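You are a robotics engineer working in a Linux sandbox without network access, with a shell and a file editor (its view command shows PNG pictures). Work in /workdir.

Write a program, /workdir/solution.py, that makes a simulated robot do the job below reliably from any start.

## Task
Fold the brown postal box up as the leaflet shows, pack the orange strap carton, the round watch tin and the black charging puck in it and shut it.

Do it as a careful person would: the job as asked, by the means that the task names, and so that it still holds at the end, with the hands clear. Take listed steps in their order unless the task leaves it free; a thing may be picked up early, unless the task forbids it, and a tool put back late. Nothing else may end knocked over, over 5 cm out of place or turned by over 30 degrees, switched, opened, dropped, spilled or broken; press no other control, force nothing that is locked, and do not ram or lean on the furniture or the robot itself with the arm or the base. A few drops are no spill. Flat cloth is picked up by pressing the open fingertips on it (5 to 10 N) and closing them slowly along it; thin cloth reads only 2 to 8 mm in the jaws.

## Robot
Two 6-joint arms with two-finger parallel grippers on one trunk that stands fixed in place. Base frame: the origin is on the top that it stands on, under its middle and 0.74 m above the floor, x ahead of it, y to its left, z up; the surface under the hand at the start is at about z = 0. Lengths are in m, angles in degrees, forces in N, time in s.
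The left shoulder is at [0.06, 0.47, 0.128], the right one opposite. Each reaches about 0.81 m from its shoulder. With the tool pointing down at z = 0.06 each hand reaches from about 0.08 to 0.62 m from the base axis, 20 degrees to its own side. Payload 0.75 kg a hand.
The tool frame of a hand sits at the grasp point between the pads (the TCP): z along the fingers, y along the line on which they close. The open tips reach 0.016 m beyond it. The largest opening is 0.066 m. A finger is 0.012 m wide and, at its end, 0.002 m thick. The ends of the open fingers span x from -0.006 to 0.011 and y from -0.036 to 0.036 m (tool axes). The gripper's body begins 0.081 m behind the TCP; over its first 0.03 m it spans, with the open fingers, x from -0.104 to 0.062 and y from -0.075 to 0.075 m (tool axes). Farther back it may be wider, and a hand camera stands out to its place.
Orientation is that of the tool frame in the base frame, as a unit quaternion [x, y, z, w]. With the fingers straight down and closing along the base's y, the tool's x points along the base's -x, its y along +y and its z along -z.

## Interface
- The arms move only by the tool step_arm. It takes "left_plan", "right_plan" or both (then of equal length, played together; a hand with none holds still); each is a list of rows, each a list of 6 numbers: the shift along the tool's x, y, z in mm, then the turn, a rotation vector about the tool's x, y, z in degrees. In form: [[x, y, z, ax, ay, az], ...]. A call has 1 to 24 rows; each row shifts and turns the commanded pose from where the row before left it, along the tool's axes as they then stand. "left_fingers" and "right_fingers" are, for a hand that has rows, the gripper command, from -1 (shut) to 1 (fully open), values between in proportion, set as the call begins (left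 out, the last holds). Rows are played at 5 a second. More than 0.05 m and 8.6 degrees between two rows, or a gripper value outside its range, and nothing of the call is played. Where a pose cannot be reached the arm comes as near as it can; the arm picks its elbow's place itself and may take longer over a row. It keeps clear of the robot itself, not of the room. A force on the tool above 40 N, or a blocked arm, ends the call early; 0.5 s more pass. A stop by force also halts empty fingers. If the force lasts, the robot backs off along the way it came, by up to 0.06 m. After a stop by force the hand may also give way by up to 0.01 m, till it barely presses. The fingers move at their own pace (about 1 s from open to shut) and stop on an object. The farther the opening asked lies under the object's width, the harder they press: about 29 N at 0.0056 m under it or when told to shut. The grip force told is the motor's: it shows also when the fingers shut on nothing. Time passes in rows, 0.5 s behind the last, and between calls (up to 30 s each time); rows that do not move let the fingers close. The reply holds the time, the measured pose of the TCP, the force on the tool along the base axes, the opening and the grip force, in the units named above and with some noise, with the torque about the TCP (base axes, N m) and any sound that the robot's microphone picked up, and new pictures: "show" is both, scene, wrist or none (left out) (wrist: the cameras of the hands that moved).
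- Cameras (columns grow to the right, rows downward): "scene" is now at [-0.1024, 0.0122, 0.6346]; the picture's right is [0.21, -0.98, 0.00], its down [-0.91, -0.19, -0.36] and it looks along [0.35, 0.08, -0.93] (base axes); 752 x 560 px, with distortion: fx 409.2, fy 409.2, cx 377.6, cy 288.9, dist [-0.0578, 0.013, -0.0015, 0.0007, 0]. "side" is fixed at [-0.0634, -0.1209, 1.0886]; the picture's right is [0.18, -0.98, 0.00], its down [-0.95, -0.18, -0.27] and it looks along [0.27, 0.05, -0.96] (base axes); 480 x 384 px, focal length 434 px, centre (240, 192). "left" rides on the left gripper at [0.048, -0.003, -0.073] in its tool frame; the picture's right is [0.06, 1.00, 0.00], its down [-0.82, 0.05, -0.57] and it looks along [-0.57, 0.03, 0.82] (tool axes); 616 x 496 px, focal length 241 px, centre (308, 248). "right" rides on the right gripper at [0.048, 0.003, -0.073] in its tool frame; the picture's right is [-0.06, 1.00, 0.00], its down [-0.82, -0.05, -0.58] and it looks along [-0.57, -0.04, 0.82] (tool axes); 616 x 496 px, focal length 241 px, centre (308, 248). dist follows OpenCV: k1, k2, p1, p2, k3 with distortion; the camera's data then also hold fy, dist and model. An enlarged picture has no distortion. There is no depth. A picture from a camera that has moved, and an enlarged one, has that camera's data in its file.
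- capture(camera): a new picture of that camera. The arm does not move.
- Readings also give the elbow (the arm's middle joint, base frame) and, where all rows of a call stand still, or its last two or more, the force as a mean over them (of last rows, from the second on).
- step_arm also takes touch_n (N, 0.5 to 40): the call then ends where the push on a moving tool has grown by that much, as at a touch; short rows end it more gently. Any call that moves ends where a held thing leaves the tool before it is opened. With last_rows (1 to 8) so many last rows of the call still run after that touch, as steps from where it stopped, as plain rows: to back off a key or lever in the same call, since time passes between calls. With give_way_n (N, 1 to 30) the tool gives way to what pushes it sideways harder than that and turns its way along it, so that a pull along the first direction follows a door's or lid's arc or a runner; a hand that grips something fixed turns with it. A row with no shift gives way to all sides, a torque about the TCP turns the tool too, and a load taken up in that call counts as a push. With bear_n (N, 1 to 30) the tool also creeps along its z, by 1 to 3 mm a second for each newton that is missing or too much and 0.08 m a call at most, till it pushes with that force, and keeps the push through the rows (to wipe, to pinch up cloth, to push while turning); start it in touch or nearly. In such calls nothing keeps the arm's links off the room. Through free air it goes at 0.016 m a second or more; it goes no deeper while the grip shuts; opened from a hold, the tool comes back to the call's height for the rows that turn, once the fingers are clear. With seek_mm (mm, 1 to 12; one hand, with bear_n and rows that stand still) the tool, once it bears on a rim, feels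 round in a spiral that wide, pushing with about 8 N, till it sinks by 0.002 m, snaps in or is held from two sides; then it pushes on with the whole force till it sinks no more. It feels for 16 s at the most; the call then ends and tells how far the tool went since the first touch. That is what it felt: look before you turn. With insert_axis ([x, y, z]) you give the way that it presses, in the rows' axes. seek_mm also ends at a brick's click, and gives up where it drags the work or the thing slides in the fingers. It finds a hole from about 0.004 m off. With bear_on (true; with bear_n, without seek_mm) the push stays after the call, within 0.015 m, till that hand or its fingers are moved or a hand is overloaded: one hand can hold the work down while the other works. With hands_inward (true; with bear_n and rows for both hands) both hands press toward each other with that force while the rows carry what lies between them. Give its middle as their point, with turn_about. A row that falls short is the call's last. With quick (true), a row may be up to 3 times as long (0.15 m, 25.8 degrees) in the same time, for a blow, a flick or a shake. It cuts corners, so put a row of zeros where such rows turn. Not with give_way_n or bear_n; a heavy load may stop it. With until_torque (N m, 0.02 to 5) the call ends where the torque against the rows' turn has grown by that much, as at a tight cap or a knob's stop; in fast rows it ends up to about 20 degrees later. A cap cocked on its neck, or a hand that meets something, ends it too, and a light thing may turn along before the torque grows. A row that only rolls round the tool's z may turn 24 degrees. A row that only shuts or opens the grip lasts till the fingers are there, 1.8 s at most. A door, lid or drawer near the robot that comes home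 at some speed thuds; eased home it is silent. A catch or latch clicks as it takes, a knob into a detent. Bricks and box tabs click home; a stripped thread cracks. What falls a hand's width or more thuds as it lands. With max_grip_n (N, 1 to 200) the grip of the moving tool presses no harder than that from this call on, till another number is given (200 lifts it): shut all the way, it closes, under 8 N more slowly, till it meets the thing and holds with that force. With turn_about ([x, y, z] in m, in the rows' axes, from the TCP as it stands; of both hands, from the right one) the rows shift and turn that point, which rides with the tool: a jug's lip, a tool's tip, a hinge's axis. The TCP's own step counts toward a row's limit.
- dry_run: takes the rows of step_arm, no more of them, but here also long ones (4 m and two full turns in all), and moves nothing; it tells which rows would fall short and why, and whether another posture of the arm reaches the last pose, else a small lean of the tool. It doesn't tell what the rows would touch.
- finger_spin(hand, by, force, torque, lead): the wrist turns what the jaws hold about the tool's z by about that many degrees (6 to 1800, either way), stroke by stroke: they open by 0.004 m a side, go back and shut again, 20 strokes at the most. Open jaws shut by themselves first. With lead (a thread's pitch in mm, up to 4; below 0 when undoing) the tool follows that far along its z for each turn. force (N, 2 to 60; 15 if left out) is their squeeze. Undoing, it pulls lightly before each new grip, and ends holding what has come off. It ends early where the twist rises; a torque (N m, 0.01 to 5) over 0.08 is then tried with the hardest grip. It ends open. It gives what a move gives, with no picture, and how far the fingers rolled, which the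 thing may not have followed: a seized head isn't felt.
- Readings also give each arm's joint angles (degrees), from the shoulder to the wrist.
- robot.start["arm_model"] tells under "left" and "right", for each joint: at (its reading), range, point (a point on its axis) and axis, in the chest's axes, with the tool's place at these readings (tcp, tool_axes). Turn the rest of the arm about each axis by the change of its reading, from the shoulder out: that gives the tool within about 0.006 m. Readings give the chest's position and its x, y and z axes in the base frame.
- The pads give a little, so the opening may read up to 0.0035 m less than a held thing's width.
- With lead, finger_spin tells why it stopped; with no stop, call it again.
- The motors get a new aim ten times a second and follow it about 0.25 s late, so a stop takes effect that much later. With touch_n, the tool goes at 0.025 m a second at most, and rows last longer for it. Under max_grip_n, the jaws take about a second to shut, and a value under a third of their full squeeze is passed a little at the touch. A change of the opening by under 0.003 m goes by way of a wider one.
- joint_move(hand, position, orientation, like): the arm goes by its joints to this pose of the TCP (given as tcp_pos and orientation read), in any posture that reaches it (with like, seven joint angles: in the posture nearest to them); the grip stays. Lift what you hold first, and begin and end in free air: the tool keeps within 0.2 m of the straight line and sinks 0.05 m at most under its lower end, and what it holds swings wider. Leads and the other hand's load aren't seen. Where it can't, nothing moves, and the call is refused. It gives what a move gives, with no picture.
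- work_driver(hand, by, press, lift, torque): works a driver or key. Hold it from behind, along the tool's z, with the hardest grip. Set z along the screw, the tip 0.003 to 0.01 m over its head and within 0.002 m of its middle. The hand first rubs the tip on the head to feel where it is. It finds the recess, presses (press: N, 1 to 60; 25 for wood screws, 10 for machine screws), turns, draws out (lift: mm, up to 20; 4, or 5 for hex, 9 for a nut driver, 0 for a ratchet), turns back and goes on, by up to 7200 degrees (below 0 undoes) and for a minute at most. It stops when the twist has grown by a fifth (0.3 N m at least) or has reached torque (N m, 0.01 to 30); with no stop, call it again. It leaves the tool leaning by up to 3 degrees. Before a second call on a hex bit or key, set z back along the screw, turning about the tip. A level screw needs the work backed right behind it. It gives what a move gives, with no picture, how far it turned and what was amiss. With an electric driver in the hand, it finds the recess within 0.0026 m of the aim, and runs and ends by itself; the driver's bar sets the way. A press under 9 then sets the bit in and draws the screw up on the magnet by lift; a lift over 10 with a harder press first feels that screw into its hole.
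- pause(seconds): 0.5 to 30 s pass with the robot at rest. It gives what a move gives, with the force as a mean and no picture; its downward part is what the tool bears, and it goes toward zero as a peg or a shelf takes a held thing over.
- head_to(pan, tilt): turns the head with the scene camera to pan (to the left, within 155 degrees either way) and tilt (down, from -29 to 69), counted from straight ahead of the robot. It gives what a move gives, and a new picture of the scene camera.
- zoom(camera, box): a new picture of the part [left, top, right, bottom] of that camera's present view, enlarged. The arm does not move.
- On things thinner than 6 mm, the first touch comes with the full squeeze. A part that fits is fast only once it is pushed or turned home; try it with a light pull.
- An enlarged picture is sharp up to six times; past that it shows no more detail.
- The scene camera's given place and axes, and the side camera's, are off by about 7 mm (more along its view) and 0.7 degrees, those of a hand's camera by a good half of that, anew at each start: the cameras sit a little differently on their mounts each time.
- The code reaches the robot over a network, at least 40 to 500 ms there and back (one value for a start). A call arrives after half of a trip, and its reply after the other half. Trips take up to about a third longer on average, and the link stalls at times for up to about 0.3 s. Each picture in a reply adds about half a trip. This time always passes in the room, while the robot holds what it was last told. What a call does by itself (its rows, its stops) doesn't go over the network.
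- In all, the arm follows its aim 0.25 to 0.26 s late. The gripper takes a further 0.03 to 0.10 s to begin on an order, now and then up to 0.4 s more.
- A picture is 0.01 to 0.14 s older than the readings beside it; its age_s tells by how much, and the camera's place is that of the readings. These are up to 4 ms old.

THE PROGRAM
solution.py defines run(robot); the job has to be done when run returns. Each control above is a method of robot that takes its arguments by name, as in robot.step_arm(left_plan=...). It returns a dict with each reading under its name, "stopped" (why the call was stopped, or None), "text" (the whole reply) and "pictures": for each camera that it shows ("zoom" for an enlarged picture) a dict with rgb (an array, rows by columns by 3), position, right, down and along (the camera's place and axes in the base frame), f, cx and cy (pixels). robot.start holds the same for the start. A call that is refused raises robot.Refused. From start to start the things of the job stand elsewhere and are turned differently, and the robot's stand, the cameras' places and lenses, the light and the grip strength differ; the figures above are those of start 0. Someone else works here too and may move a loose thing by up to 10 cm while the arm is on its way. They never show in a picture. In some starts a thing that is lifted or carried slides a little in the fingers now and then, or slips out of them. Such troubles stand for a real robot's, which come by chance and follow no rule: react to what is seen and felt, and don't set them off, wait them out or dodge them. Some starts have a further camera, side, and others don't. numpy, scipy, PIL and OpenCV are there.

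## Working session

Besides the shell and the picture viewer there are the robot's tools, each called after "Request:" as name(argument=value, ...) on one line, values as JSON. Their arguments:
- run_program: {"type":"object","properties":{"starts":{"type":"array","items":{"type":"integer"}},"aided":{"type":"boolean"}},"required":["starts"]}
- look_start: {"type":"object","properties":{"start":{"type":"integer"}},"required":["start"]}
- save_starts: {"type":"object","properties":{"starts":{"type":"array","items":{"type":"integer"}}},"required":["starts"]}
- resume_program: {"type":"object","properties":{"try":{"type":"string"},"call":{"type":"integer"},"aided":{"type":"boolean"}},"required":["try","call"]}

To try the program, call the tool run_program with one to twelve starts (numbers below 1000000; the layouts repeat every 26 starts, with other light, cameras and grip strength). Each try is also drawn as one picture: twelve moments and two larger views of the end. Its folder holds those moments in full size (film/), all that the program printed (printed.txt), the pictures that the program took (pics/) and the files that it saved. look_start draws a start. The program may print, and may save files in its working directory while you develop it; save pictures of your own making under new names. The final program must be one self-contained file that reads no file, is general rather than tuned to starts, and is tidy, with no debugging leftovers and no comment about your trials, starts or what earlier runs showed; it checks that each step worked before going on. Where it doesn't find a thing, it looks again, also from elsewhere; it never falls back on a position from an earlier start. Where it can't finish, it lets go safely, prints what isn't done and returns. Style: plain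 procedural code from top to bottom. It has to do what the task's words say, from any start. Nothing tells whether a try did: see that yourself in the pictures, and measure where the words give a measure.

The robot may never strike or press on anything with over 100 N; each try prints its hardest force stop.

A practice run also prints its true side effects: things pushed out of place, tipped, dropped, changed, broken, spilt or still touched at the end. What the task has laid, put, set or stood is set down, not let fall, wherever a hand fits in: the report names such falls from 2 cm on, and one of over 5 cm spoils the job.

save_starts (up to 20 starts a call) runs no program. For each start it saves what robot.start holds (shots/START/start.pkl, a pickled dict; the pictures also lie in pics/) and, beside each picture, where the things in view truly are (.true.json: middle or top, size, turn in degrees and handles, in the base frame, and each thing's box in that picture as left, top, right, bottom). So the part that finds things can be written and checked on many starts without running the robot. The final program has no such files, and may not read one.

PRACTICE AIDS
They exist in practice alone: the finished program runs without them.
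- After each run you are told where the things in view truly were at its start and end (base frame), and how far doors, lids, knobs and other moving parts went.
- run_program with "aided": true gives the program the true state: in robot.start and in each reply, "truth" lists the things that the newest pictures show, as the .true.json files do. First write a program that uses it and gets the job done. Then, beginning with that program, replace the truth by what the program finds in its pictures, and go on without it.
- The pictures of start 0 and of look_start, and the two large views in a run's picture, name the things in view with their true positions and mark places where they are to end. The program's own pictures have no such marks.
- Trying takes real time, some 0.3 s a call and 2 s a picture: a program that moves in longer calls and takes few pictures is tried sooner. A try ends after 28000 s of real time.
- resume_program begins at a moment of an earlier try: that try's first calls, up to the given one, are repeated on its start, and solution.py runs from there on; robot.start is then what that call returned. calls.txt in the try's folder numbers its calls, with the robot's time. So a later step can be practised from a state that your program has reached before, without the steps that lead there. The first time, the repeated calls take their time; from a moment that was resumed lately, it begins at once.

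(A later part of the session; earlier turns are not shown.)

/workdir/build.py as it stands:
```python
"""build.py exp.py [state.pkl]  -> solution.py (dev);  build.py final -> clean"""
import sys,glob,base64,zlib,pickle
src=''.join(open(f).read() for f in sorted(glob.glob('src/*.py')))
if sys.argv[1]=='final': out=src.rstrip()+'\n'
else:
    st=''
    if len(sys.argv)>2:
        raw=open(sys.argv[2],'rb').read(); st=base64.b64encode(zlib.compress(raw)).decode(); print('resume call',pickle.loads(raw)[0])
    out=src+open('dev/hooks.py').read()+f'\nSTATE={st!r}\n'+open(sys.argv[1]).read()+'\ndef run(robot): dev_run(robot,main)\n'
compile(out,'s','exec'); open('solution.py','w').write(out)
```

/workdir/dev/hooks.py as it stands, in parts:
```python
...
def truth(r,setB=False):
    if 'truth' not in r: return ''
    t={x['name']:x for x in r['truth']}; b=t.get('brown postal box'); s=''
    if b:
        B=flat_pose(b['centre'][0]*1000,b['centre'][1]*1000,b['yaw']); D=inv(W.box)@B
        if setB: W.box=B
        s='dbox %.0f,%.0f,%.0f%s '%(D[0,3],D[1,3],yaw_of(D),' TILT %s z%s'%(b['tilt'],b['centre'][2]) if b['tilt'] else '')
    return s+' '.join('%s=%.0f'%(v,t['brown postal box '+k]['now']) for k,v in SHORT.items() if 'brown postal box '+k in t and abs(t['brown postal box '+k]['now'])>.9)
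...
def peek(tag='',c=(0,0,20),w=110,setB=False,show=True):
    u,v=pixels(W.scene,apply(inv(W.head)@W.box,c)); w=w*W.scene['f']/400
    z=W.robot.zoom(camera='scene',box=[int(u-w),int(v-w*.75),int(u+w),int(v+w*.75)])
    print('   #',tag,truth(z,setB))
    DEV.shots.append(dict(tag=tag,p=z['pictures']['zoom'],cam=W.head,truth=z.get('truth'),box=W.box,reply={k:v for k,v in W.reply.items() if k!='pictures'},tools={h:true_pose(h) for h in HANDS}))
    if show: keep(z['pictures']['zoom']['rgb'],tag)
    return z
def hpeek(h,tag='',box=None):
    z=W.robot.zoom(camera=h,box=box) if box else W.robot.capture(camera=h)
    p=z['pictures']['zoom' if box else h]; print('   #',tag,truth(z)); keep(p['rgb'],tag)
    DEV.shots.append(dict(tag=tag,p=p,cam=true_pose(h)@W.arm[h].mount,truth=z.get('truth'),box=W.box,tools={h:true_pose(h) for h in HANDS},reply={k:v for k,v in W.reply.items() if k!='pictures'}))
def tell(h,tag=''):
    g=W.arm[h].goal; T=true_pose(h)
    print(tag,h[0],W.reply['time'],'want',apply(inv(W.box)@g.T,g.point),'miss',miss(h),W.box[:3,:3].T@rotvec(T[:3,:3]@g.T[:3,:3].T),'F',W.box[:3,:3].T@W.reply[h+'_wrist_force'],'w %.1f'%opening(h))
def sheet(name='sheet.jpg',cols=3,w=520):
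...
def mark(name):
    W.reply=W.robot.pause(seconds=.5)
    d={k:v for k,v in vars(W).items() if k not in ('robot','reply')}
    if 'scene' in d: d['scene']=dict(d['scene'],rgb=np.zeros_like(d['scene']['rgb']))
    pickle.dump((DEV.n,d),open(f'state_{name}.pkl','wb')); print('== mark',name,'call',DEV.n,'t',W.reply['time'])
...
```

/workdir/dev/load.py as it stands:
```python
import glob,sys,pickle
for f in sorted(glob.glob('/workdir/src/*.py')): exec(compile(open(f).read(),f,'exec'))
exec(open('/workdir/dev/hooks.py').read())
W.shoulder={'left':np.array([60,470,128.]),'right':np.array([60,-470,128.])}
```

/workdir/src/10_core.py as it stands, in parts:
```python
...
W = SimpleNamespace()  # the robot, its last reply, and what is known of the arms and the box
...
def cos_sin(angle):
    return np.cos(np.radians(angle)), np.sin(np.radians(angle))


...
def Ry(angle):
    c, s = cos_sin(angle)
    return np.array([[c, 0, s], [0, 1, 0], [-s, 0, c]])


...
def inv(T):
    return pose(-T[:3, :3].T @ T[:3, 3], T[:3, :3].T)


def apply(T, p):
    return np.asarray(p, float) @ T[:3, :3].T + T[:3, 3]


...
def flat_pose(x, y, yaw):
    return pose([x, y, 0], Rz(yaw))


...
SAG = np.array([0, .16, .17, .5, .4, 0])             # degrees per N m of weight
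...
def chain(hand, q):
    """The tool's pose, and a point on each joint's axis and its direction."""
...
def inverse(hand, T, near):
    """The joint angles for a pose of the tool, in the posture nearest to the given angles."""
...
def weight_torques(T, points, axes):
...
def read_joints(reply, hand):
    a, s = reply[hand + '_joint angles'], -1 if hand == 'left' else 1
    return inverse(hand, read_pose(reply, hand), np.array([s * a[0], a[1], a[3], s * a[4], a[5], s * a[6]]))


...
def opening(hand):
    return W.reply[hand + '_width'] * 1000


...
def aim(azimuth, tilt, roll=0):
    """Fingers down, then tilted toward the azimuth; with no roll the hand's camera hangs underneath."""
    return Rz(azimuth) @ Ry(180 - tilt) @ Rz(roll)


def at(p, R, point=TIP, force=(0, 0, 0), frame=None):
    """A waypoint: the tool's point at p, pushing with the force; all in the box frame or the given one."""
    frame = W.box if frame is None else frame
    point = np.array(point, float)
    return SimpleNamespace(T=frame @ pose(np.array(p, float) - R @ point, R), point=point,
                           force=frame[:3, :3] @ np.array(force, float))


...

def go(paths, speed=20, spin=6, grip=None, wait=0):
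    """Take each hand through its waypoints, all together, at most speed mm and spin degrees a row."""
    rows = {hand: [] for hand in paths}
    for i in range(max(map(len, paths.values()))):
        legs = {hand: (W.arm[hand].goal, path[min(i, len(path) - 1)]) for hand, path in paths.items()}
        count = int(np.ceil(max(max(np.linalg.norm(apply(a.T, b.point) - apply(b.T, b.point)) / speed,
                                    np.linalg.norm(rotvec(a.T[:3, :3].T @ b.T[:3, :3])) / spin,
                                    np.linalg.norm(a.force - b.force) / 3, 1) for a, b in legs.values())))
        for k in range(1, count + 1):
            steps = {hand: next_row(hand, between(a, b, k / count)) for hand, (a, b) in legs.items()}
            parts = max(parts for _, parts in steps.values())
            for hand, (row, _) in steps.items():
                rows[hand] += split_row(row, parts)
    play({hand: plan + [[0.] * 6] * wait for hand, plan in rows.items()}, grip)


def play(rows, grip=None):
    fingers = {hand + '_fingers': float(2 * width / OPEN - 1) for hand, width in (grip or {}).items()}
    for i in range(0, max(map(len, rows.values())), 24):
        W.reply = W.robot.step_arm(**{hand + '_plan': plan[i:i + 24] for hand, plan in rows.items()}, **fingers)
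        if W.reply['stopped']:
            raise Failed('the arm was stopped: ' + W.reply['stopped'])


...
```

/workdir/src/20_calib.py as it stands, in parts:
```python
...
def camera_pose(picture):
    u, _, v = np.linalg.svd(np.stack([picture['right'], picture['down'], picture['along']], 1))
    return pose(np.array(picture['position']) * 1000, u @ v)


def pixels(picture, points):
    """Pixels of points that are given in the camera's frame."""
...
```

```bash
cd /workdir && python3 - <<'EOF'
s=open('dev/hooks.py').read()
s=s.replace("B=flat_pose(b['centre'][0]*1000,b['centre'][1]*1000,b['yaw']); D=inv(W.box)@B",
"B=flat_pose(b['centre'][0]*1000,b['centre'][1]*1000,b['yaw'])\n        if not hasattr(W,'gauge'): W.gauge=W.box@inv(B)\n        B=W.gauge@B; D=inv(W.box)@B")
s=s.replace("def hpeek","def tr(tag='',setB=False): peek(tag,setB=setB,show=False)\ndef hpeek")
open('dev/hooks.py','w').write(s)
EOF
cat > exp.py <<'EOF'
def main(robot):
    tr('start')
    Rh=aim(-90,35); C=(8.7,0,16)
    Rl=Ry(-20)@aim(90,25); P=(8.7,33,16)
    go({'right':[at([0,60,80],Rh,C),at([0,20,15],Rh,C)],'left':[at([-146,-50,90],Rl,P),at([-146,-20,15],Rl,P)]},speed=25,grip={'right':50,'left':66},wait=1)
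    tell('right','hover'); tell('left','hover')
    go({'right':[at([0,20,3],Rh,C),at([0,20,3],Rh,C,(0,0,-14))],'left':[at([-146,-20,0],Rl,P),at([-146,-20,0],Rl,P,(0,0,-2))]},speed=5,wait=1)
    tell('right','down'); tell('left','down'); peek('down',(-80,0,10),70)
    go({'left':[at([-134,-20,0],Rl,P,(0,0,-2)),at([-134,-20,0],Rl,P,(5,0,-1))]},speed=3,wait=1)
    tell('left','push'); peek('push',(-80,0,10),70); hpeek('left','push')
    for a in (3,6,10,15,25,40):
        c,s=cos_sin(a)
        go({'left':[at([-86.5-47.8*c,-20,47.8*s],Rl,P,(5*c,0,-5*s*0))]},speed=2,wait=1)
        tell('left','a%d'%a); peek('a%d'%a,(-80,0,10),70,show=a in(10,40))
    hpeek('left','40')
    mark('a')
EOF
python3 build.py exp.py runs/009_start0/state_cal.pkl
```

```text
resume call 25
```

Request:
resume_program(try="009_start0", call=25, aided=true)

```text
start 0: the program ran to its end; ended at 54 s after 22 calls; force stops 0; side effects: post box is still touched; picture: runs/010_start0/film.png
truly, at the start (base frame, m): brown postal box middle [0.195, -0.045, 0.002], turned 164.0 degrees; orange strap carton middle [0.11, 0.253, 0.013], turned 111.0 degrees; brown postal box inside top [0.195, -0.047, 0.003], turned 164.0 degrees; round watch tin middle [0.038, 0.229, 0.014], turned 108.0 degrees; black charging puck middle [0.179, 0.275, 0.013], turned 108.0 degrees; brown postal box left lid wing middle [0.239, -0.254, 0.002], turned to 0.0 degrees (shut 90.0, open 0.0); goods tray middle [0.11, 0.253, 0.006], turned 108.0 degrees; brown postal box lid flap middle [0.12, -0.307, 0.002], turned to 0.0 degrees (shut 90.0, open 0.0); brown postal box left back ear middle [0.275, -0.167, 0.002], turned to 0.0 degrees (shut 90.0, open 0.0); brown postal box inner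 wall middle [0.236, 0.099, 0.002], turned to 0.0 degrees (shut 90.0, open 0.0); brown postal box lid middle [0.144, -0.224, 0.002], turned to 0.0 degrees (shut 90.0, open 0.0); brown postal box wall top middle [0.229, 0.073, 0.002], turned to -0.0 degrees (shut 90.0, open 0.0); brown postal box front wall middle [0.221, 0.047, 0.002], turned to -0.0 degrees (shut 90.0, open 0.0); brown postal box left front ear middle [0.328, 0.018, 0.002], turned to -0.0 degrees (shut 90.0, open 0.0); brown postal box right front ear middle [0.116, 0.079, 0.002], turned to -0.0 degrees (shut 90.0, open 0.0); postal box leaflet middle [0.464, -0.016, 0.133], turned -83.0 degrees
truly, at the end (base frame, m): brown postal box middle [0.195, -0.044, 0.002], turned 164.0 degrees; orange strap carton middle [0.11, 0.253, 0.013], turned 111.0 degrees; brown postal box inside top [0.194, -0.046, 0.003], turned 164.0 degrees; round watch tin middle [0.038, 0.229, 0.014], turned 108.0 degrees; black charging puck middle [0.179, 0.275, 0.013], turned 108.0 degrees; brown postal box left side middle [0.301, -0.075, 0.002], turned to 0.8 degrees (shut 90.0, open 0.0); brown postal box back wall middle [0.168, -0.136, 0.002], turned to 0.1 degrees (shut 90.0, open 0.0); brown postal box left front ear middle [0.328, 0.019, 0.002], turned to -0.0 degrees (shut 90.0, open 0.0); brown postal box right side middle [0.088, -0.014, 0.002], turned to 0.0 degrees (shut 90.0, open 0.0); brown postal box front wall middle [0.221, 0.048, 0.002], turned to -0.0 degrees (shut 90.0, open 0.0); brown postal box left back ear middle [0.275, -0.166, 0.002], turned to 0.0 degrees (shut 90.0, open 0.0); brown postal box right back ear middle [0.062, -0.106, 0.002], turned to 0.0 degrees (shut 90.0, open 0.0); brown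 postal box wall top middle [0.228, 0.074, 0.002], turned to -0.0 degrees (shut 90.0, open 0.0); brown postal box right front ear middle [0.115, 0.08, 0.002], turned to -0.0 degrees (shut 90.0, open 0.0); brown postal box lid middle [0.144, -0.224, 0.002], turned to -0.0 degrees (shut 90.0, open 0.0); brown postal box inner wall middle [0.236, 0.1, 0.002], turned to -0.0 degrees (shut 90.0, open 0.0)
truly, parts that move: brown postal box left lid wing turns from 90 (shut) to 0 (open) degrees: 0 at the start, 0 to 0 on the way, 0 at the end; brown postal box lid flap turns from 90 (shut) to 0 (open) degrees: 0 at the start, 0 to 0 on the way, 0 at the end; brown postal box left back ear turns from 90 (shut) to 0 (open) degrees: 0 at the start, 0 to 0 on the way, 0 at the end; brown postal box inner wall turns from 90 (shut) to 0 (open) degrees: 0 at the start, 0 to 0 on the way, -0 at the end; brown postal box lid turns from 90 (shut) to 0 (open) degrees: 0 at the start, 0 to 0 on the way, -0 at the end; brown postal box wall top turns from 90 (shut) to 0 (open) degrees: -0 at the start, -0 to -0 on the way, -0 at the end; brown postal box front wall turns from 90 (shut) to 0 (open) degrees: -0 at the start, -0 to -0 on the way, -0 at the end; brown postal box left front ear turns from 90 (shut) to 0 (open) degrees: -0 at the start, -0 to -0 on the way, -0 at the end
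   # start dbox 0,0,-0 
hover r 37.8 want [ 0. 20. 15.] miss [ 2.9 -1.1 -1.2] [ 0.1 -0.2  0.1] F [0.6 6.2 2.6] w 50.0
hover l 37.8 want [-146.  -20.   15.] miss [0.2 6.6 3.6] [ 0.5  0.4 -0.5] F [ 6.4 -2.7  3.7] w 65.9
down r 40.1 want [ 0. 20.  3.] miss [ 3.7 -0.5 -0.3] [-0.3 -0.1  0.3] F [-1.1  1.4 14.7] w 50.0
down l 40.1 want [-146.  -20.    0.] miss [6.4 8.5 2.6] [ 0.8  0.1 -1.2] F [10.1 -6.9  5. ] w 65.9
   # down dbox 0,-1,-0 
push l 42.5 want [-134.  -20.    0.] miss [0.7 2.4 2.5] [ 0.6  0.3 -0.1] F [-16.5  10.   -2.3] w 65.9
   # push dbox 0,-1,-0 
   # push dbox 0,-1,-0 
a3 l 44.0 want [-134.2  -20.     2.5] miss [12.5 11.4  6.5] [ 0.5 -0.4 -1.5] F [-3.1  3.9 -1.9] w 65.9
   # a3 dbox 0,-1,-0 
a6 l 45.3 want [-134.  -20.    5.] miss [12.3 11.4  4.4] [ 0.5 -0.4 -1.5] F [-7.   6.5 -2.3] w 65.9
   # a6 dbox 0,-1,-0 
a10 l 46.6 want [-133.6  -20.     8.3] miss [11.8 11.6  3.9] [ 0.6 -0.2 -1.4] F [-13.3  11.   -2.8] w 65.9
   # a10 dbox 0,-1,-0 
a15 l 48.2 want [-132.7  -20.    12.4] miss [13.3  9.7  1.6] [ 0.3 -0.6 -1.5] F [-3.6  2.6 -3. ] w 65.9
   # a15 dbox 0,-1,-0 
a25 l 50.1 want [-129.8  -20.    20.2] miss [12.4  7.  -1.4] [-0.2 -0.8 -1.5] F [-13.5   9.9  -2.6] w 65.9
   # a25 dbox 0,-1,-0 
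a40 l 52.4 want [-123.1  -20.    30.7] miss [ 9.1  5.2 -0.3] [-0.1 -0.7 -1.1] F [-13.1  10.6  -3. ] w 65.9
   # a40 dbox 0,-1,-0 
   # 40 dbox 0,-1,-0 
== mark a call 47 t 53.8
```

View /workdir/runs/010_start0/sheet.jpg

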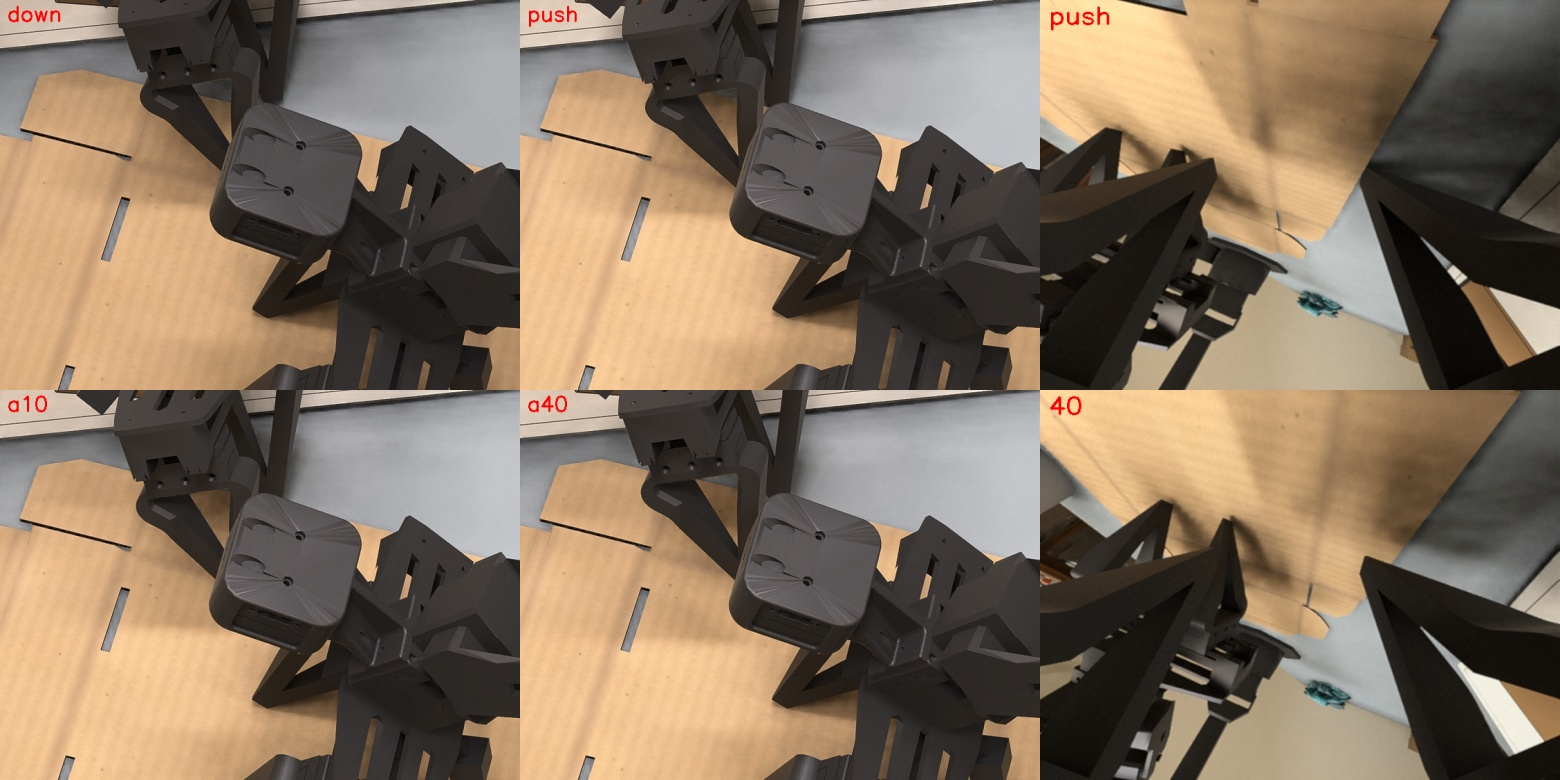

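```bash
cd /workdir && cat > dev/t1.py <<'EOF'
exec(open('dev/load.py').read())
np.set_printoptions(precision=2)
n,d=pickle.load(open('runs/009_start0/state_cal.pkl','rb')); vars(W).update(d)
shots=pickle.load(open('runs/010_start0/shots.pkl','rb'))
byt={s['tag']:s['reply'] for s in shots}
class Fake:
    def step_arm(s,**k): return {'stopped':None}
W.robot=Fake()
def show(tag):
    for h in ('left','right')[:1+(tag=='down')]:
        a=W.arm[h]; qc=inverse(h,a.command,a.q); q=read_joints(byt[tag],h)
        T,p,ax=chain(h,a.q); G=weight_torques(T,p,ax)
        print(tag,h,'goal',a.q,'cmd-goal',qc-a.q,'read-goal',q-a.q,'way',a.way,'cmd-read+sag',qc-q+SAG*G)
Rh=aim(-90,35); C=(8.7,0,16)
Rl=Ry(-20)@aim(90,25); P=(8.7,33,16)
go({'right':[at([0,60,80],Rh,C),at([0,20,15],Rh,C)],'left':[at([-146,-50,90],Rl,P),at([-146,-20,15],Rl,P)]},speed=25,grip={'right':50,'left':66},wait=1)
print(W.arm['left'].way,W.arm['left'].q,W.arm['left'].bias)
go({'right':[at([0,20,3],Rh,C),at([0,20,3],Rh,C,(0,0,-14))],'left':[at([-146,-20,0],Rl,P),at([-146,-20,0],Rl,P,(0,0,-2))]},speed=5,wait=1)
show('down')
go({'left':[at([-134,-20,0],Rl,P,(0,0,-2)),at([-134,-20,0],Rl,P,(5,0,-1))]},speed=3,wait=1)
show('push')
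for a in (3,6,10,15,25,40):
    c,s=cos_sin(a)
    go({'left':[at([-86.5-47.8*c,-20,47.8*s],Rl,P,(5*c,0,-5*s*0))]},speed=2,wait=1)
    show('a%d'%a)
print(byt['down']['text'])
EOF
python3 dev/t1.py; ls runs/010_start0/film
```

```text
[-1.  1. -1. -1. -1.  1.] [-53.81  52.68  47.   -33.1   78.63  53.42] [ 0.09  0.08 -0.12 -0.   -0.02  0.09]
down left goal [-53.81  53.55  48.23 -33.3   76.85  54.56] cmd-goal [-0.19 -0.19 -0.14 -0.13 -0.15  0.33] read-goal [-0.81 -0.01 -0.25 -0.62  0.01  0.64] way [-1.  1.  1. -1. -1.  1.] cmd-read+sag [ 0.62  1.25  0.71  0.69 -0.15 -0.31]
down right goal [ 72.37  11.06 128.52   8.19   5.67  -9.87] cmd-goal [ 0.64  0.96  0.76  0.18  0.69 -0.16] read-goal [ 0.51  0.07  0.13  0.48 -0.47 -0.3 ] way [ 1.  1.  1.  1. -1. -1.] cmd-read+sag [ 0.13  1.68  1.09 -0.3   1.34  0.14]
push left goal [-54.58  50.88  53.4  -33.63  74.34  55.28] cmd-goal [-1.46 -2.06  0.02 -0.95  0.45  0.17] read-goal [-0.13 -0.4   0.42 -0.38 -0.52  0.38] way [-1. -1.  1. -1. -1.  1.] cmd-read+sag [-1.33 -0.27  0.18 -0.38  0.98 -0.21]
a3 left goal [-54.56  50.76  53.14 -33.58  74.67  55.08] cmd-goal [-1.42 -2.17 -0.93 -0.99  0.72 -0.39] read-goal [-1.42 -0.3  -0.51 -0.55  0.82 -0.23] way [-0.85 -1.   -1.   -0.5   1.   -0.98] cmd-read+sag [ 0.01 -0.47  0.16 -0.24 -0.09 -0.16]
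a6 left goal [-54.57  50.55  53.05 -33.54  74.92  54.91] cmd-goal [-1.45 -2.17 -0.94 -0.92  0.72 -0.39] read-goal [-1.41 -0.12 -0.45 -0.58  0.62 -0.09] way [-0.98 -1.   -1.   -0.13  1.   -1.  ] cmd-read+sag [-0.04 -0.65  0.1  -0.15  0.1  -0.31]
a10 left goal [-54.6   50.24  53.   -33.5   75.2   54.68] cmd-goal [-1.44 -2.17 -0.94 -0.85  0.71 -0.39] read-goal [-1.41 -0.21 -0.17 -0.59  0.21 -0.01] way [-1.  -1.  -1.   0.3  1.  -1. ] cmd-read+sag [-0.03 -0.57 -0.18 -0.06  0.51 -0.39]
a15 left goal [-54.66  49.8   53.06 -33.46  75.5   54.42] cmd-goal [-1.42 -2.17 -0.69 -0.76  0.7  -0.39] read-goal [-1.35 -0.24  0.33 -0.62  0.3   0.16] way [-1.   -1.   -0.41  0.75  1.   -1.  ] cmd-read+sag [-0.07 -0.53 -0.43  0.06  0.41 -0.55]
a25 left goal [-54.85  48.72  53.57 -33.4   75.88  53.96] cmd-goal [-1.34 -2.17 -0.08 -0.68  0.66 -0.38] read-goal [-1.16  0.09  0.17 -0.35  0.64  0.12] way [-1. -1.  1.  1.  1. -1.] cmd-read+sag [-0.18 -0.87  0.34 -0.13  0.02 -0.5 ]
a40 left goal [-55.29  46.75  55.26 -33.38  75.89  53.42] cmd-goal [-1.16 -2.16 -0.12 -0.59  0.57 -0.35] read-goal [-0.82  0.1  -0.05 -0.36  0.65 -0.01] way [-1. -1.  1.  1.  1. -1.] cmd-read+sag [-0.34 -0.89  0.52 -0.03 -0.07 -0.34]
time: 40.1
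left_tcp_pos: [0.3091, -0.0683, 0.0315]
left_orientation: [0.747, 0.601, -0.285, 0.015]
left_wrist_force: [-7.9, 9.4, 5.0]
left_torque: [-0.21, -0.48, -0.03]
left_width: 0.0659
left_finger_force: 0.1
left_joint angles: [54.6, 53.6, 0.0, 47.8, 33.8, 77.0, -55.1]
left_elbow: [0.2199, 0.244, 0.2582]
right_tcp_pos: [0.1826, -0.0634, 0.0186]
right_orientation: [-0.578, 0.758, 0.181, 0.241]
right_wrist_force: [0.7, -1.7, 14.7]
right_torque: [0.21, -0.24, -0.17]
right_width: 0.05
right_finger_force: 0.1
right_joint angles: [72.8, 11.1, 0.0, 128.6, 9.5, 5.5, -11.1]
right_elbow: [0.094, -0.359, 0.4109]
left joints allow a turn about the tool's z of: [120.0, -230.0]
right joints allow a turn about the tool's z of: [190.0, -170.0]
chest position: [0.0001, -0.0002, 0.1282]
chest axes: [[1.0, 0.0, 0.0002], [0.0, 1.0, 0.0], [-0.0002, 0.0, 1.0]]
head pan, tilt: [0.0, 68.0]
00_0s.png
01_5s.png
02_10s.png
03_17s.png
04_23s.png
05_29s.png
06_29s.png
07_37s.png
08_42s.png
09_48s.png
10_54s.png
11_54s.png
```

View /workdir/runs/010_start0/film.png

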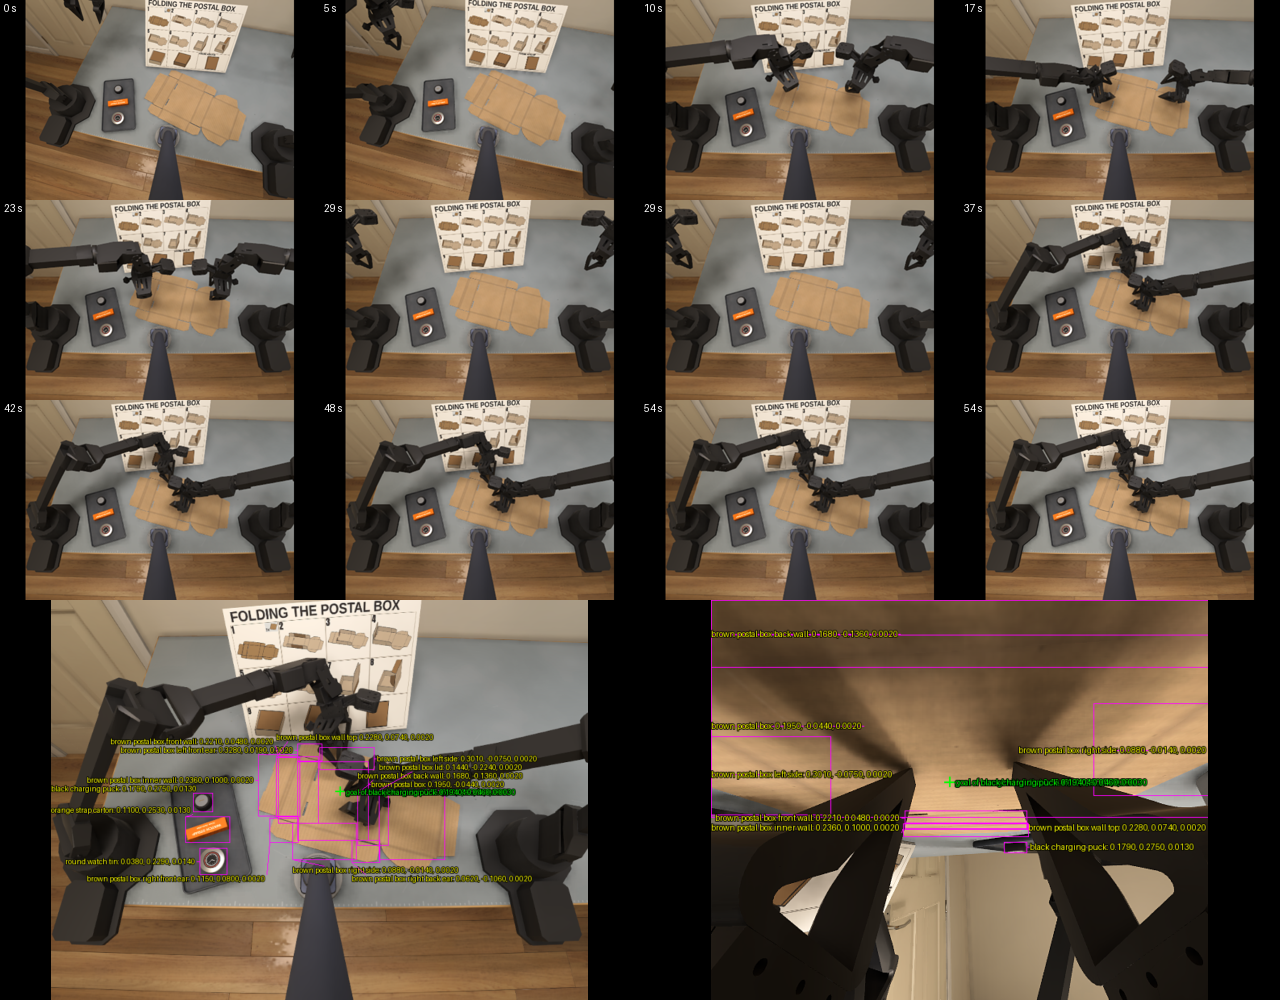

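```bash
cd /workdir && cat > dev/t2.py <<'EOF'
import json,glob,numpy as np
for s in range(26):
    T={}
    for f in glob.glob(f'shots/{s}/pics/*.true.json'):
        d=json.load(open(f))
        for t in (d if isinstance(d,list) else d.get('things',d)):
            T[t['name']]=t
    def g(n):
        if n not in T: return '-'
        t=T[n]; c=t.get('centre') or t.get('middle'); return '%4.0f %4.0f %4.0f'%(c[0]*1000,c[1]*1000,t.get('yaw',0)%360)
    print(s,'box',g('brown postal box'),'| leaf',g('postal box leaflet'),'| tray',g('goods tray'))
print(T.get('postal box leaflet'))
EOF
python3 dev/t2.py; ls v | head -50
```

```text
0 box  195  -45  164 | leaf  464  -16  277 | tray  110  253  108
1 box  219 -103  182 | leaf  465   42  270 | tray -
2 box  170   17  182 | leaf  415  -57  276 | tray  225  329  171
3 box  176  -99  184 | leaf  416 -119  268 | tray  183  290  284
4 box  179  -23  172 | leaf  437  -87  267 | tray  317  341  356
5 box  157  -70  190 | leaf  442 -115  285 | tray  264  309  201
6 box  168   54    2 | leaf - | tray  158 -253  241
7 box  182  -56  172 | leaf  442 -120  276 | tray  235  269  187
8 box  214 -100  195 | leaf - | tray  236  317  183
9 box  167  -87  190 | leaf  479  -45  286 | tray  207  292   85
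10 box  170  -81  174 | leaf  408  -66  270 | tray  146  276  304
11 box  205 -108  177 | leaf - | tray  149  258  107
12 box  156  -47  177 | leaf  426    8  274 | tray  115  276  280
13 box  183  -71  157 | leaf - | tray  164  262  135
14 box  169  -34  199 | leaf - | tray  240  313  101
15 box  177 -102  146 | leaf  483  -93  261 | tray  172  243  260
16 box  211  -19  165 | leaf  471   -5  260 | tray -
17 box  164  -75  172 | leaf  442 -124  265 | tray  292  273  259
18 box  157 -110  190 | leaf  464  -79  254 | tray  134  251  291
19 box  159  -68  167 | leaf  492   17  269 | tray  206  246  353
20 box  187  -13  181 | leaf  434  -97  260 | tray  147  282   71
21 box  207  -96  183 | leaf  461 -103  267 | tray  127  244   80
22 box  169  -34  172 | leaf - | tray  156  303   95
23 box  201 -112  190 | leaf  441  -57  278 | tray  278  338   25
24 box  202  -90  168 | leaf  474  -91  275 | tray  289  238   86
25 box  166  -20  195 | leaf  486   41  268 | tray  276  355  180
{'name': 'postal box leaflet', 'centre': [0.486, 0.041, 0.133], 'size': [0.42, 0.193, 0.265], 'yaw': -92.0, 'tilt': 0, 'foot_top_z': [0.0, 0.265], 'box': [0, 138, 168, 373]}
a.jpg
a.png
leaf1.jpg
leaf2.jpg
m0.jpg
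m18.jpg
m9.jpg
z1.png
z2.png
z3.png
```

```bash
cd /workdir && cat > dev/t3.py <<'EOF'
exec(open('dev/load.py').read())
import json
from PIL import Image
def ld(p):
    d=json.load(open(p+'.json')); d['rgb']=np.array(Image.open(p+'.png').convert('RGB')); return d
out=[]
for n in ['shots/0/pics/000_side','runs/008_start0/pics/028_scene']:
    p=ld(n); im=p['rgb'][:,:,::-1].copy(); C=inv(camera_pose(p))
    L=flat_pose(464,-16,-83)
    def line(P,col):
        uv=pixels(p,apply(C,np.array(P,float))); cv2.polylines(im,[uv.round().astype(np.int32)],False,col,1)
    line(apply(L,[[-210,-96,0],[210,-96,0],[210,96,265],[-210,96,265],[-210,-96,0]]),(0,0,255))
    line(apply(L,[[210,-96,0],[210,0,265],[-210,0,265],[-210,-96,0]]),(0,255,0))
    for x in (-100,-50,0): line([[x,-600,0],[x,0,0],[x,600,0]],(255,0,0))
    out.append(cv2.resize(im,(700,540)))
cv2.imwrite('v/a.jpg',np.hstack(out))
EOF
python3 dev/t3.py
```

```text
(no output)
```

View /workdir/v/a.jpg

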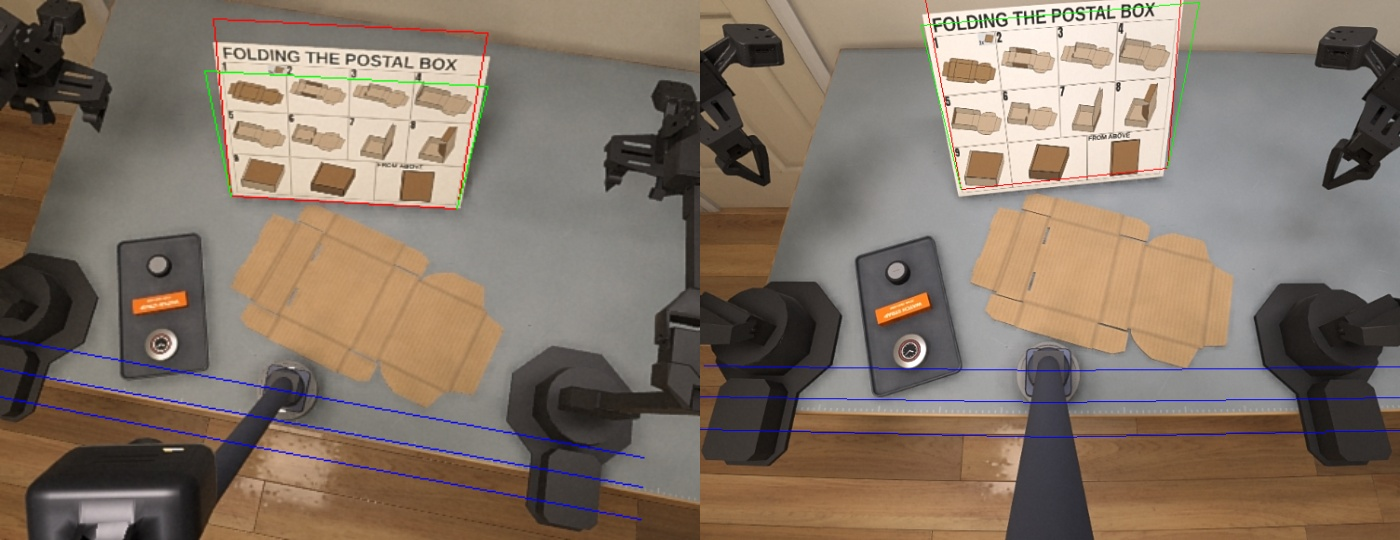

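```bash
cd /workdir
python3 - <<'EOF'
s=open('src/10_core.py').read()
s=s.replace("def go(paths, speed=20, spin=6, grip=None, wait=0):","def go(paths, speed=20, spin=6, grip=None, wait=0, **options):")
s=s.replace("for hand, plan in rows.items()}, grip)","for hand, plan in rows.items()}, grip, **options)")
s=s.replace("def play(rows, grip=None):","def play(rows, grip=None, **options):")
s=s.replace("in rows.items()}, **fingers)","in rows.items()}, **fingers, **options)")
open('src/10_core.py','w').write(s)
s=open('dev/hooks.py').read()
s=s.replace("'w %.1f'%opening(h))","'w %.1f g %.1f'%(opening(h),W.reply[h+'_finger_force']))")
open('dev/hooks.py','w').write(s)
EOF
cat > exp.py <<'EOF'
def main(robot):
    tr('start')
    h='right'; R=lambda f:Ry(f)@aim(-90,0); P=lambda w:(3.5,w/2,16)
    go({h:[at([-78,40,80],R(-2),P(66)),at([-78,0,12],R(-2),P(66))]},speed=25,grip={h:66},wait=1)
    tell(h,'hover')
    F=(0,0,-18)
    go({h:[at([-78,0,3],R(-2),P(66)),at([-78,0,3],R(-2),P(66),F)]},speed=3,wait=1)
    tell(h,'down'); hpeek(h,'down')
    go({h:[at([-78,0,3],R(-2),P(56),F)]},speed=1.5,wait=5,grip={h:48},max_grip_n=8)
    tell(h,'pinch'); hpeek(h,'pinch')
    for f in (1,4,7,11):
        go({h:[at([-78,0,3],R(f),P(opening(h)),F)]},speed=1.5,spin=1,wait=1)
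        tell(h,'f%d'%f); hpeek(h,'f%d'%f)
    mark('a')
EOF
python3 build.py exp.py runs/009_start0/state_cal.pkl
```

```text
resume call 25
```

Request:
resume_program(try="009_start0", call=25, aided=true)

```text
start 0: the program ran to its end; ended at 49 s after 15 calls; force stops 0; side effects: post box is still touched; picture: runs/011_start0/film.png
truly, at the start (base frame, m): brown postal box middle [0.195, -0.045, 0.002], turned 164.0 degrees; orange strap carton middle [0.11, 0.253, 0.013], turned 111.0 degrees; brown postal box inside top [0.195, -0.047, 0.003], turned 164.0 degrees; round watch tin middle [0.038, 0.229, 0.014], turned 108.0 degrees; black charging puck middle [0.179, 0.275, 0.013], turned 108.0 degrees; brown postal box left lid wing middle [0.239, -0.254, 0.002], turned to 0.0 degrees (shut 90.0, open 0.0); goods tray middle [0.11, 0.253, 0.006], turned 108.0 degrees; brown postal box lid flap middle [0.12, -0.307, 0.002], turned to 0.0 degrees (shut 90.0, open 0.0); brown postal box left back ear middle [0.275, -0.167, 0.002], turned to 0.0 degrees (shut 90.0, open 0.0); brown postal box inner wall middle [0.236, 0.099, 0.002], turned to 0.0 degrees (shut 90.0, open 0.0); brown postal box lid middle [0.144, -0.224, 0.002], turned to 0.0 degrees (shut 90.0, open 0.0); brown postal box wall top middle [0.229, 0.073, 0.002], turned to -0.0 degrees (shut 90.0, open 0.0); brown postal box front wall middle [0.221, 0.047, 0.002], turned to -0.0 degrees (shut 90.0, open 0.0); brown postal box left front ear middle [0.328, 0.018, 0.002], turned to -0.0 degrees (shut 90.0, open 0.0); brown postal box right front ear middle [0.116, 0.079, 0.002], turned to -0.0 degrees (shut 90.0, open 0.0); postal box leaflet middle [0.464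, -0.016, 0.133], turned -83.0 degrees
truly, at the end (base frame, m): brown postal box middle [0.196, -0.045, 0.002], turned 164.0 degrees; orange strap carton middle [0.11, 0.253, 0.013], turned 111.0 degrees; brown postal box inside top [0.196, -0.047, 0.003], turned 164.0 degrees; round watch tin middle [0.038, 0.229, 0.014], turned 108.0 degrees; black charging puck middle [0.179, 0.275, 0.013], turned 108.0 degrees; brown postal box left side middle [0.303, -0.076, 0.002], turned to 0.0 degrees (shut 90.0, open 0.0); brown postal box left front ear middle [0.33, 0.017, 0.002], turned to 0.0 degrees (shut 90.0, open 0.0); brown postal box left back ear middle [0.276, -0.168, 0.002], turned to 0.1 degrees (shut 90.0, open 0.0); brown postal box front wall middle [0.223, 0.047, 0.002], turned to 0.0 degrees (shut 90.0, open 0.0); brown postal box back wall middle [0.17, -0.137, 0.002], turned to 0.0 degrees (shut 90.0, open 0.0); brown postal box wall top middle [0.231, 0.073, 0.002], turned to -0.0 degrees (shut 90.0, open 0.0); brown postal box inner wall middle [0.238, 0.099, 0.002], turned to -0.0 degrees (shut 90.0, open 0.0); postal box leaflet middle [0.464, -0.016, 0.133], turned -83.0 degrees; brown postal box left lid wing middle [0.24, -0.255, 0.002], turned to 0.0 degrees (shut 90.0, open 0.0); brown postal box right side middle [0.09, -0.015, 0.002], turned to 0.0 degrees (shut 90.0, open 0.0); brown postal box lid middle [0.145, -0.224, 0.002], turned to -0.0 degrees (shut 90.0, open 0.0)
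truly, parts that move: brown postal box left lid wing turns from 90 (shut) to 0 (open) degrees: 0 at the start, 0 to 0 on the way, 0 at the end; brown postal box lid flap turns from 90 (shut) to 0 (open) degrees: 0 at the start, 0 to 0 on the way, 0 at the end; brown postal box left back ear turns from 90 (shut) to 0 (open) degrees: 0 at the start, 0 to 0.1 on the way, 0.1 at the end; brown postal box inner wall turns from 90 (shut) to 0 (open) degrees: 0 at the start, 0 to 0 on the way, -0 at the end; brown postal box lid turns from 90 (shut) to 0 (open) degrees: 0 at the start, 0 to 0 on the way, -0 at the end; brown postal box wall top turns from 90 (shut) to 0 (open) degrees: -0 at the start, -0 to -0 on the way, -0 at the end; brown postal box front wall turns from 90 (shut) to 0 (open) degrees: -0 at the start, -0 to -0 on the way, 0 at the end; brown postal box left front ear turns from 90 (shut) to 0 (open) degrees: -0 at the start, -0 to -0 on the way, 0 at the end
   # start dbox 0,0,-0 
hover r 35.8 want [-78.   0.  12.] miss [ 4.4 -0.5 -0.2] [-0.1 -0.1  0.4] F [2.5 9.5 1.4] w 65.9 g 0.1
down r 38.4 want [-78.   0.   3.] miss [ 4.6 -1.1  0.7] [ 0.  -0.1  0.2] F [-0.2 -0.9 22.4] w 65.9 g 0.1
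   # down dbox 0,0,-0 
pinch r 40.9 want [-78.  -0.   3.] miss [ 2.8 -0.9  0.9] [-0.1  0.3  0.4] F [-2.3 -4.1  8.2] w 60.5 g 6.3
   # pinch dbox 0,0,-0 
f1 r 42.6 want [-78.   0.   3.] miss [ 5.2 -0.7  0.6] [-0.1 -0.1  0.4] F [-2.  -8.2  8.5] w 60.5 g 5.9
   # f1 dbox 0,0,-0 L=4
f4 r 44.3 want [-78.  -0.   3.] miss [ 4.9 -0.7  0.7] [-0.2 -0.2  0.4] F [-1.2 -6.9  9.8] w 60.1 g 5.6
   # f4 dbox 0,0,-0 L=8
f7 r 45.9 want [-78.   0.   3.] miss [ 4.8 -0.6  0.7] [-0.1 -0.3  0.4] F [-1.4 -4.9 10.5] w 59.8 g 5.3
   # f7 dbox 0,0,-0 L=11
f11 r 48.1 want [-78.  -0.   3.] miss [ 9.1 -0.2 -0.2] [-0.2 -0.4  0.4] F [-0.2 -6.9  9.9] w 47.5 g 0.0
   # f11 dbox -1,-0,-0 
== mark a call 40 t 49.4
```

View /workdir/runs/011_start0/sheet.jpg

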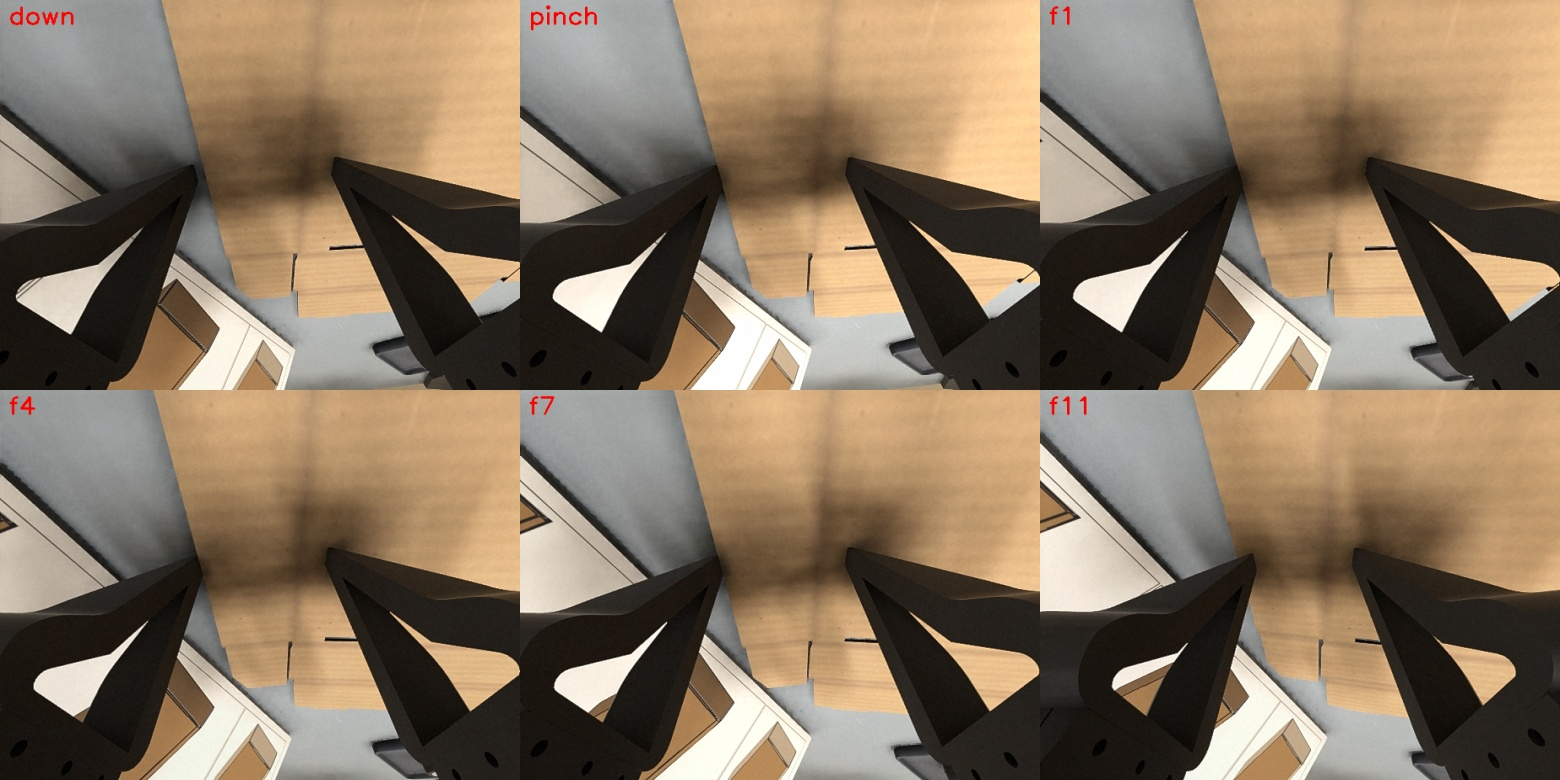

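```bash
cd /workdir && cat > exp.py <<'EOF'
def main(robot):
    tr('start')
    h='right'; R=lambda f:Ry(f)@aim(-90,0); P=lambda w:(3.5,w/2,16)
    go({h:[at([-82,40,80],R(-2),P(66)),at([-82,0,12],R(-2),P(66))]},speed=25,grip={h:66},wait=1)
    tell(h,'hover')
    F=(0,0,-24)
    go({h:[at([-82,0,3],R(-2.5),P(66)),at([-82,0,3],R(-2.5),P(66),F)]},speed=3,wait=1)
    tell(h,'down')
    go({h:[at([-82,0,3],R(-2.5),P(56),F)]},speed=1.5,wait=3,grip={h:40},max_grip_n=14)
    tell(h,'pinch'); hpeek(h,'pinch')
    for f in (5,10,15,20,25,30):
        w=opening(h)
        go({h:[at([-82,0,3],R(f),P(w-1),F)]},speed=2,spin=2)
        tell(h,'f%d'%f); hpeek(h,'f%d'%f)
        if opening(h)<42: break
    go({h:[at([-82,0,3],R(f),P(66),F)]},speed=3,grip={h:66},wait=2)
    tell(h,'open'); hpeek(h,'open')
    W.reply=robot.pause(seconds=5); tr('later')
    mark('a')
EOF
python3 build.py exp.py runs/009_start0/state_cal.pkl
```

```text
resume call 25
```

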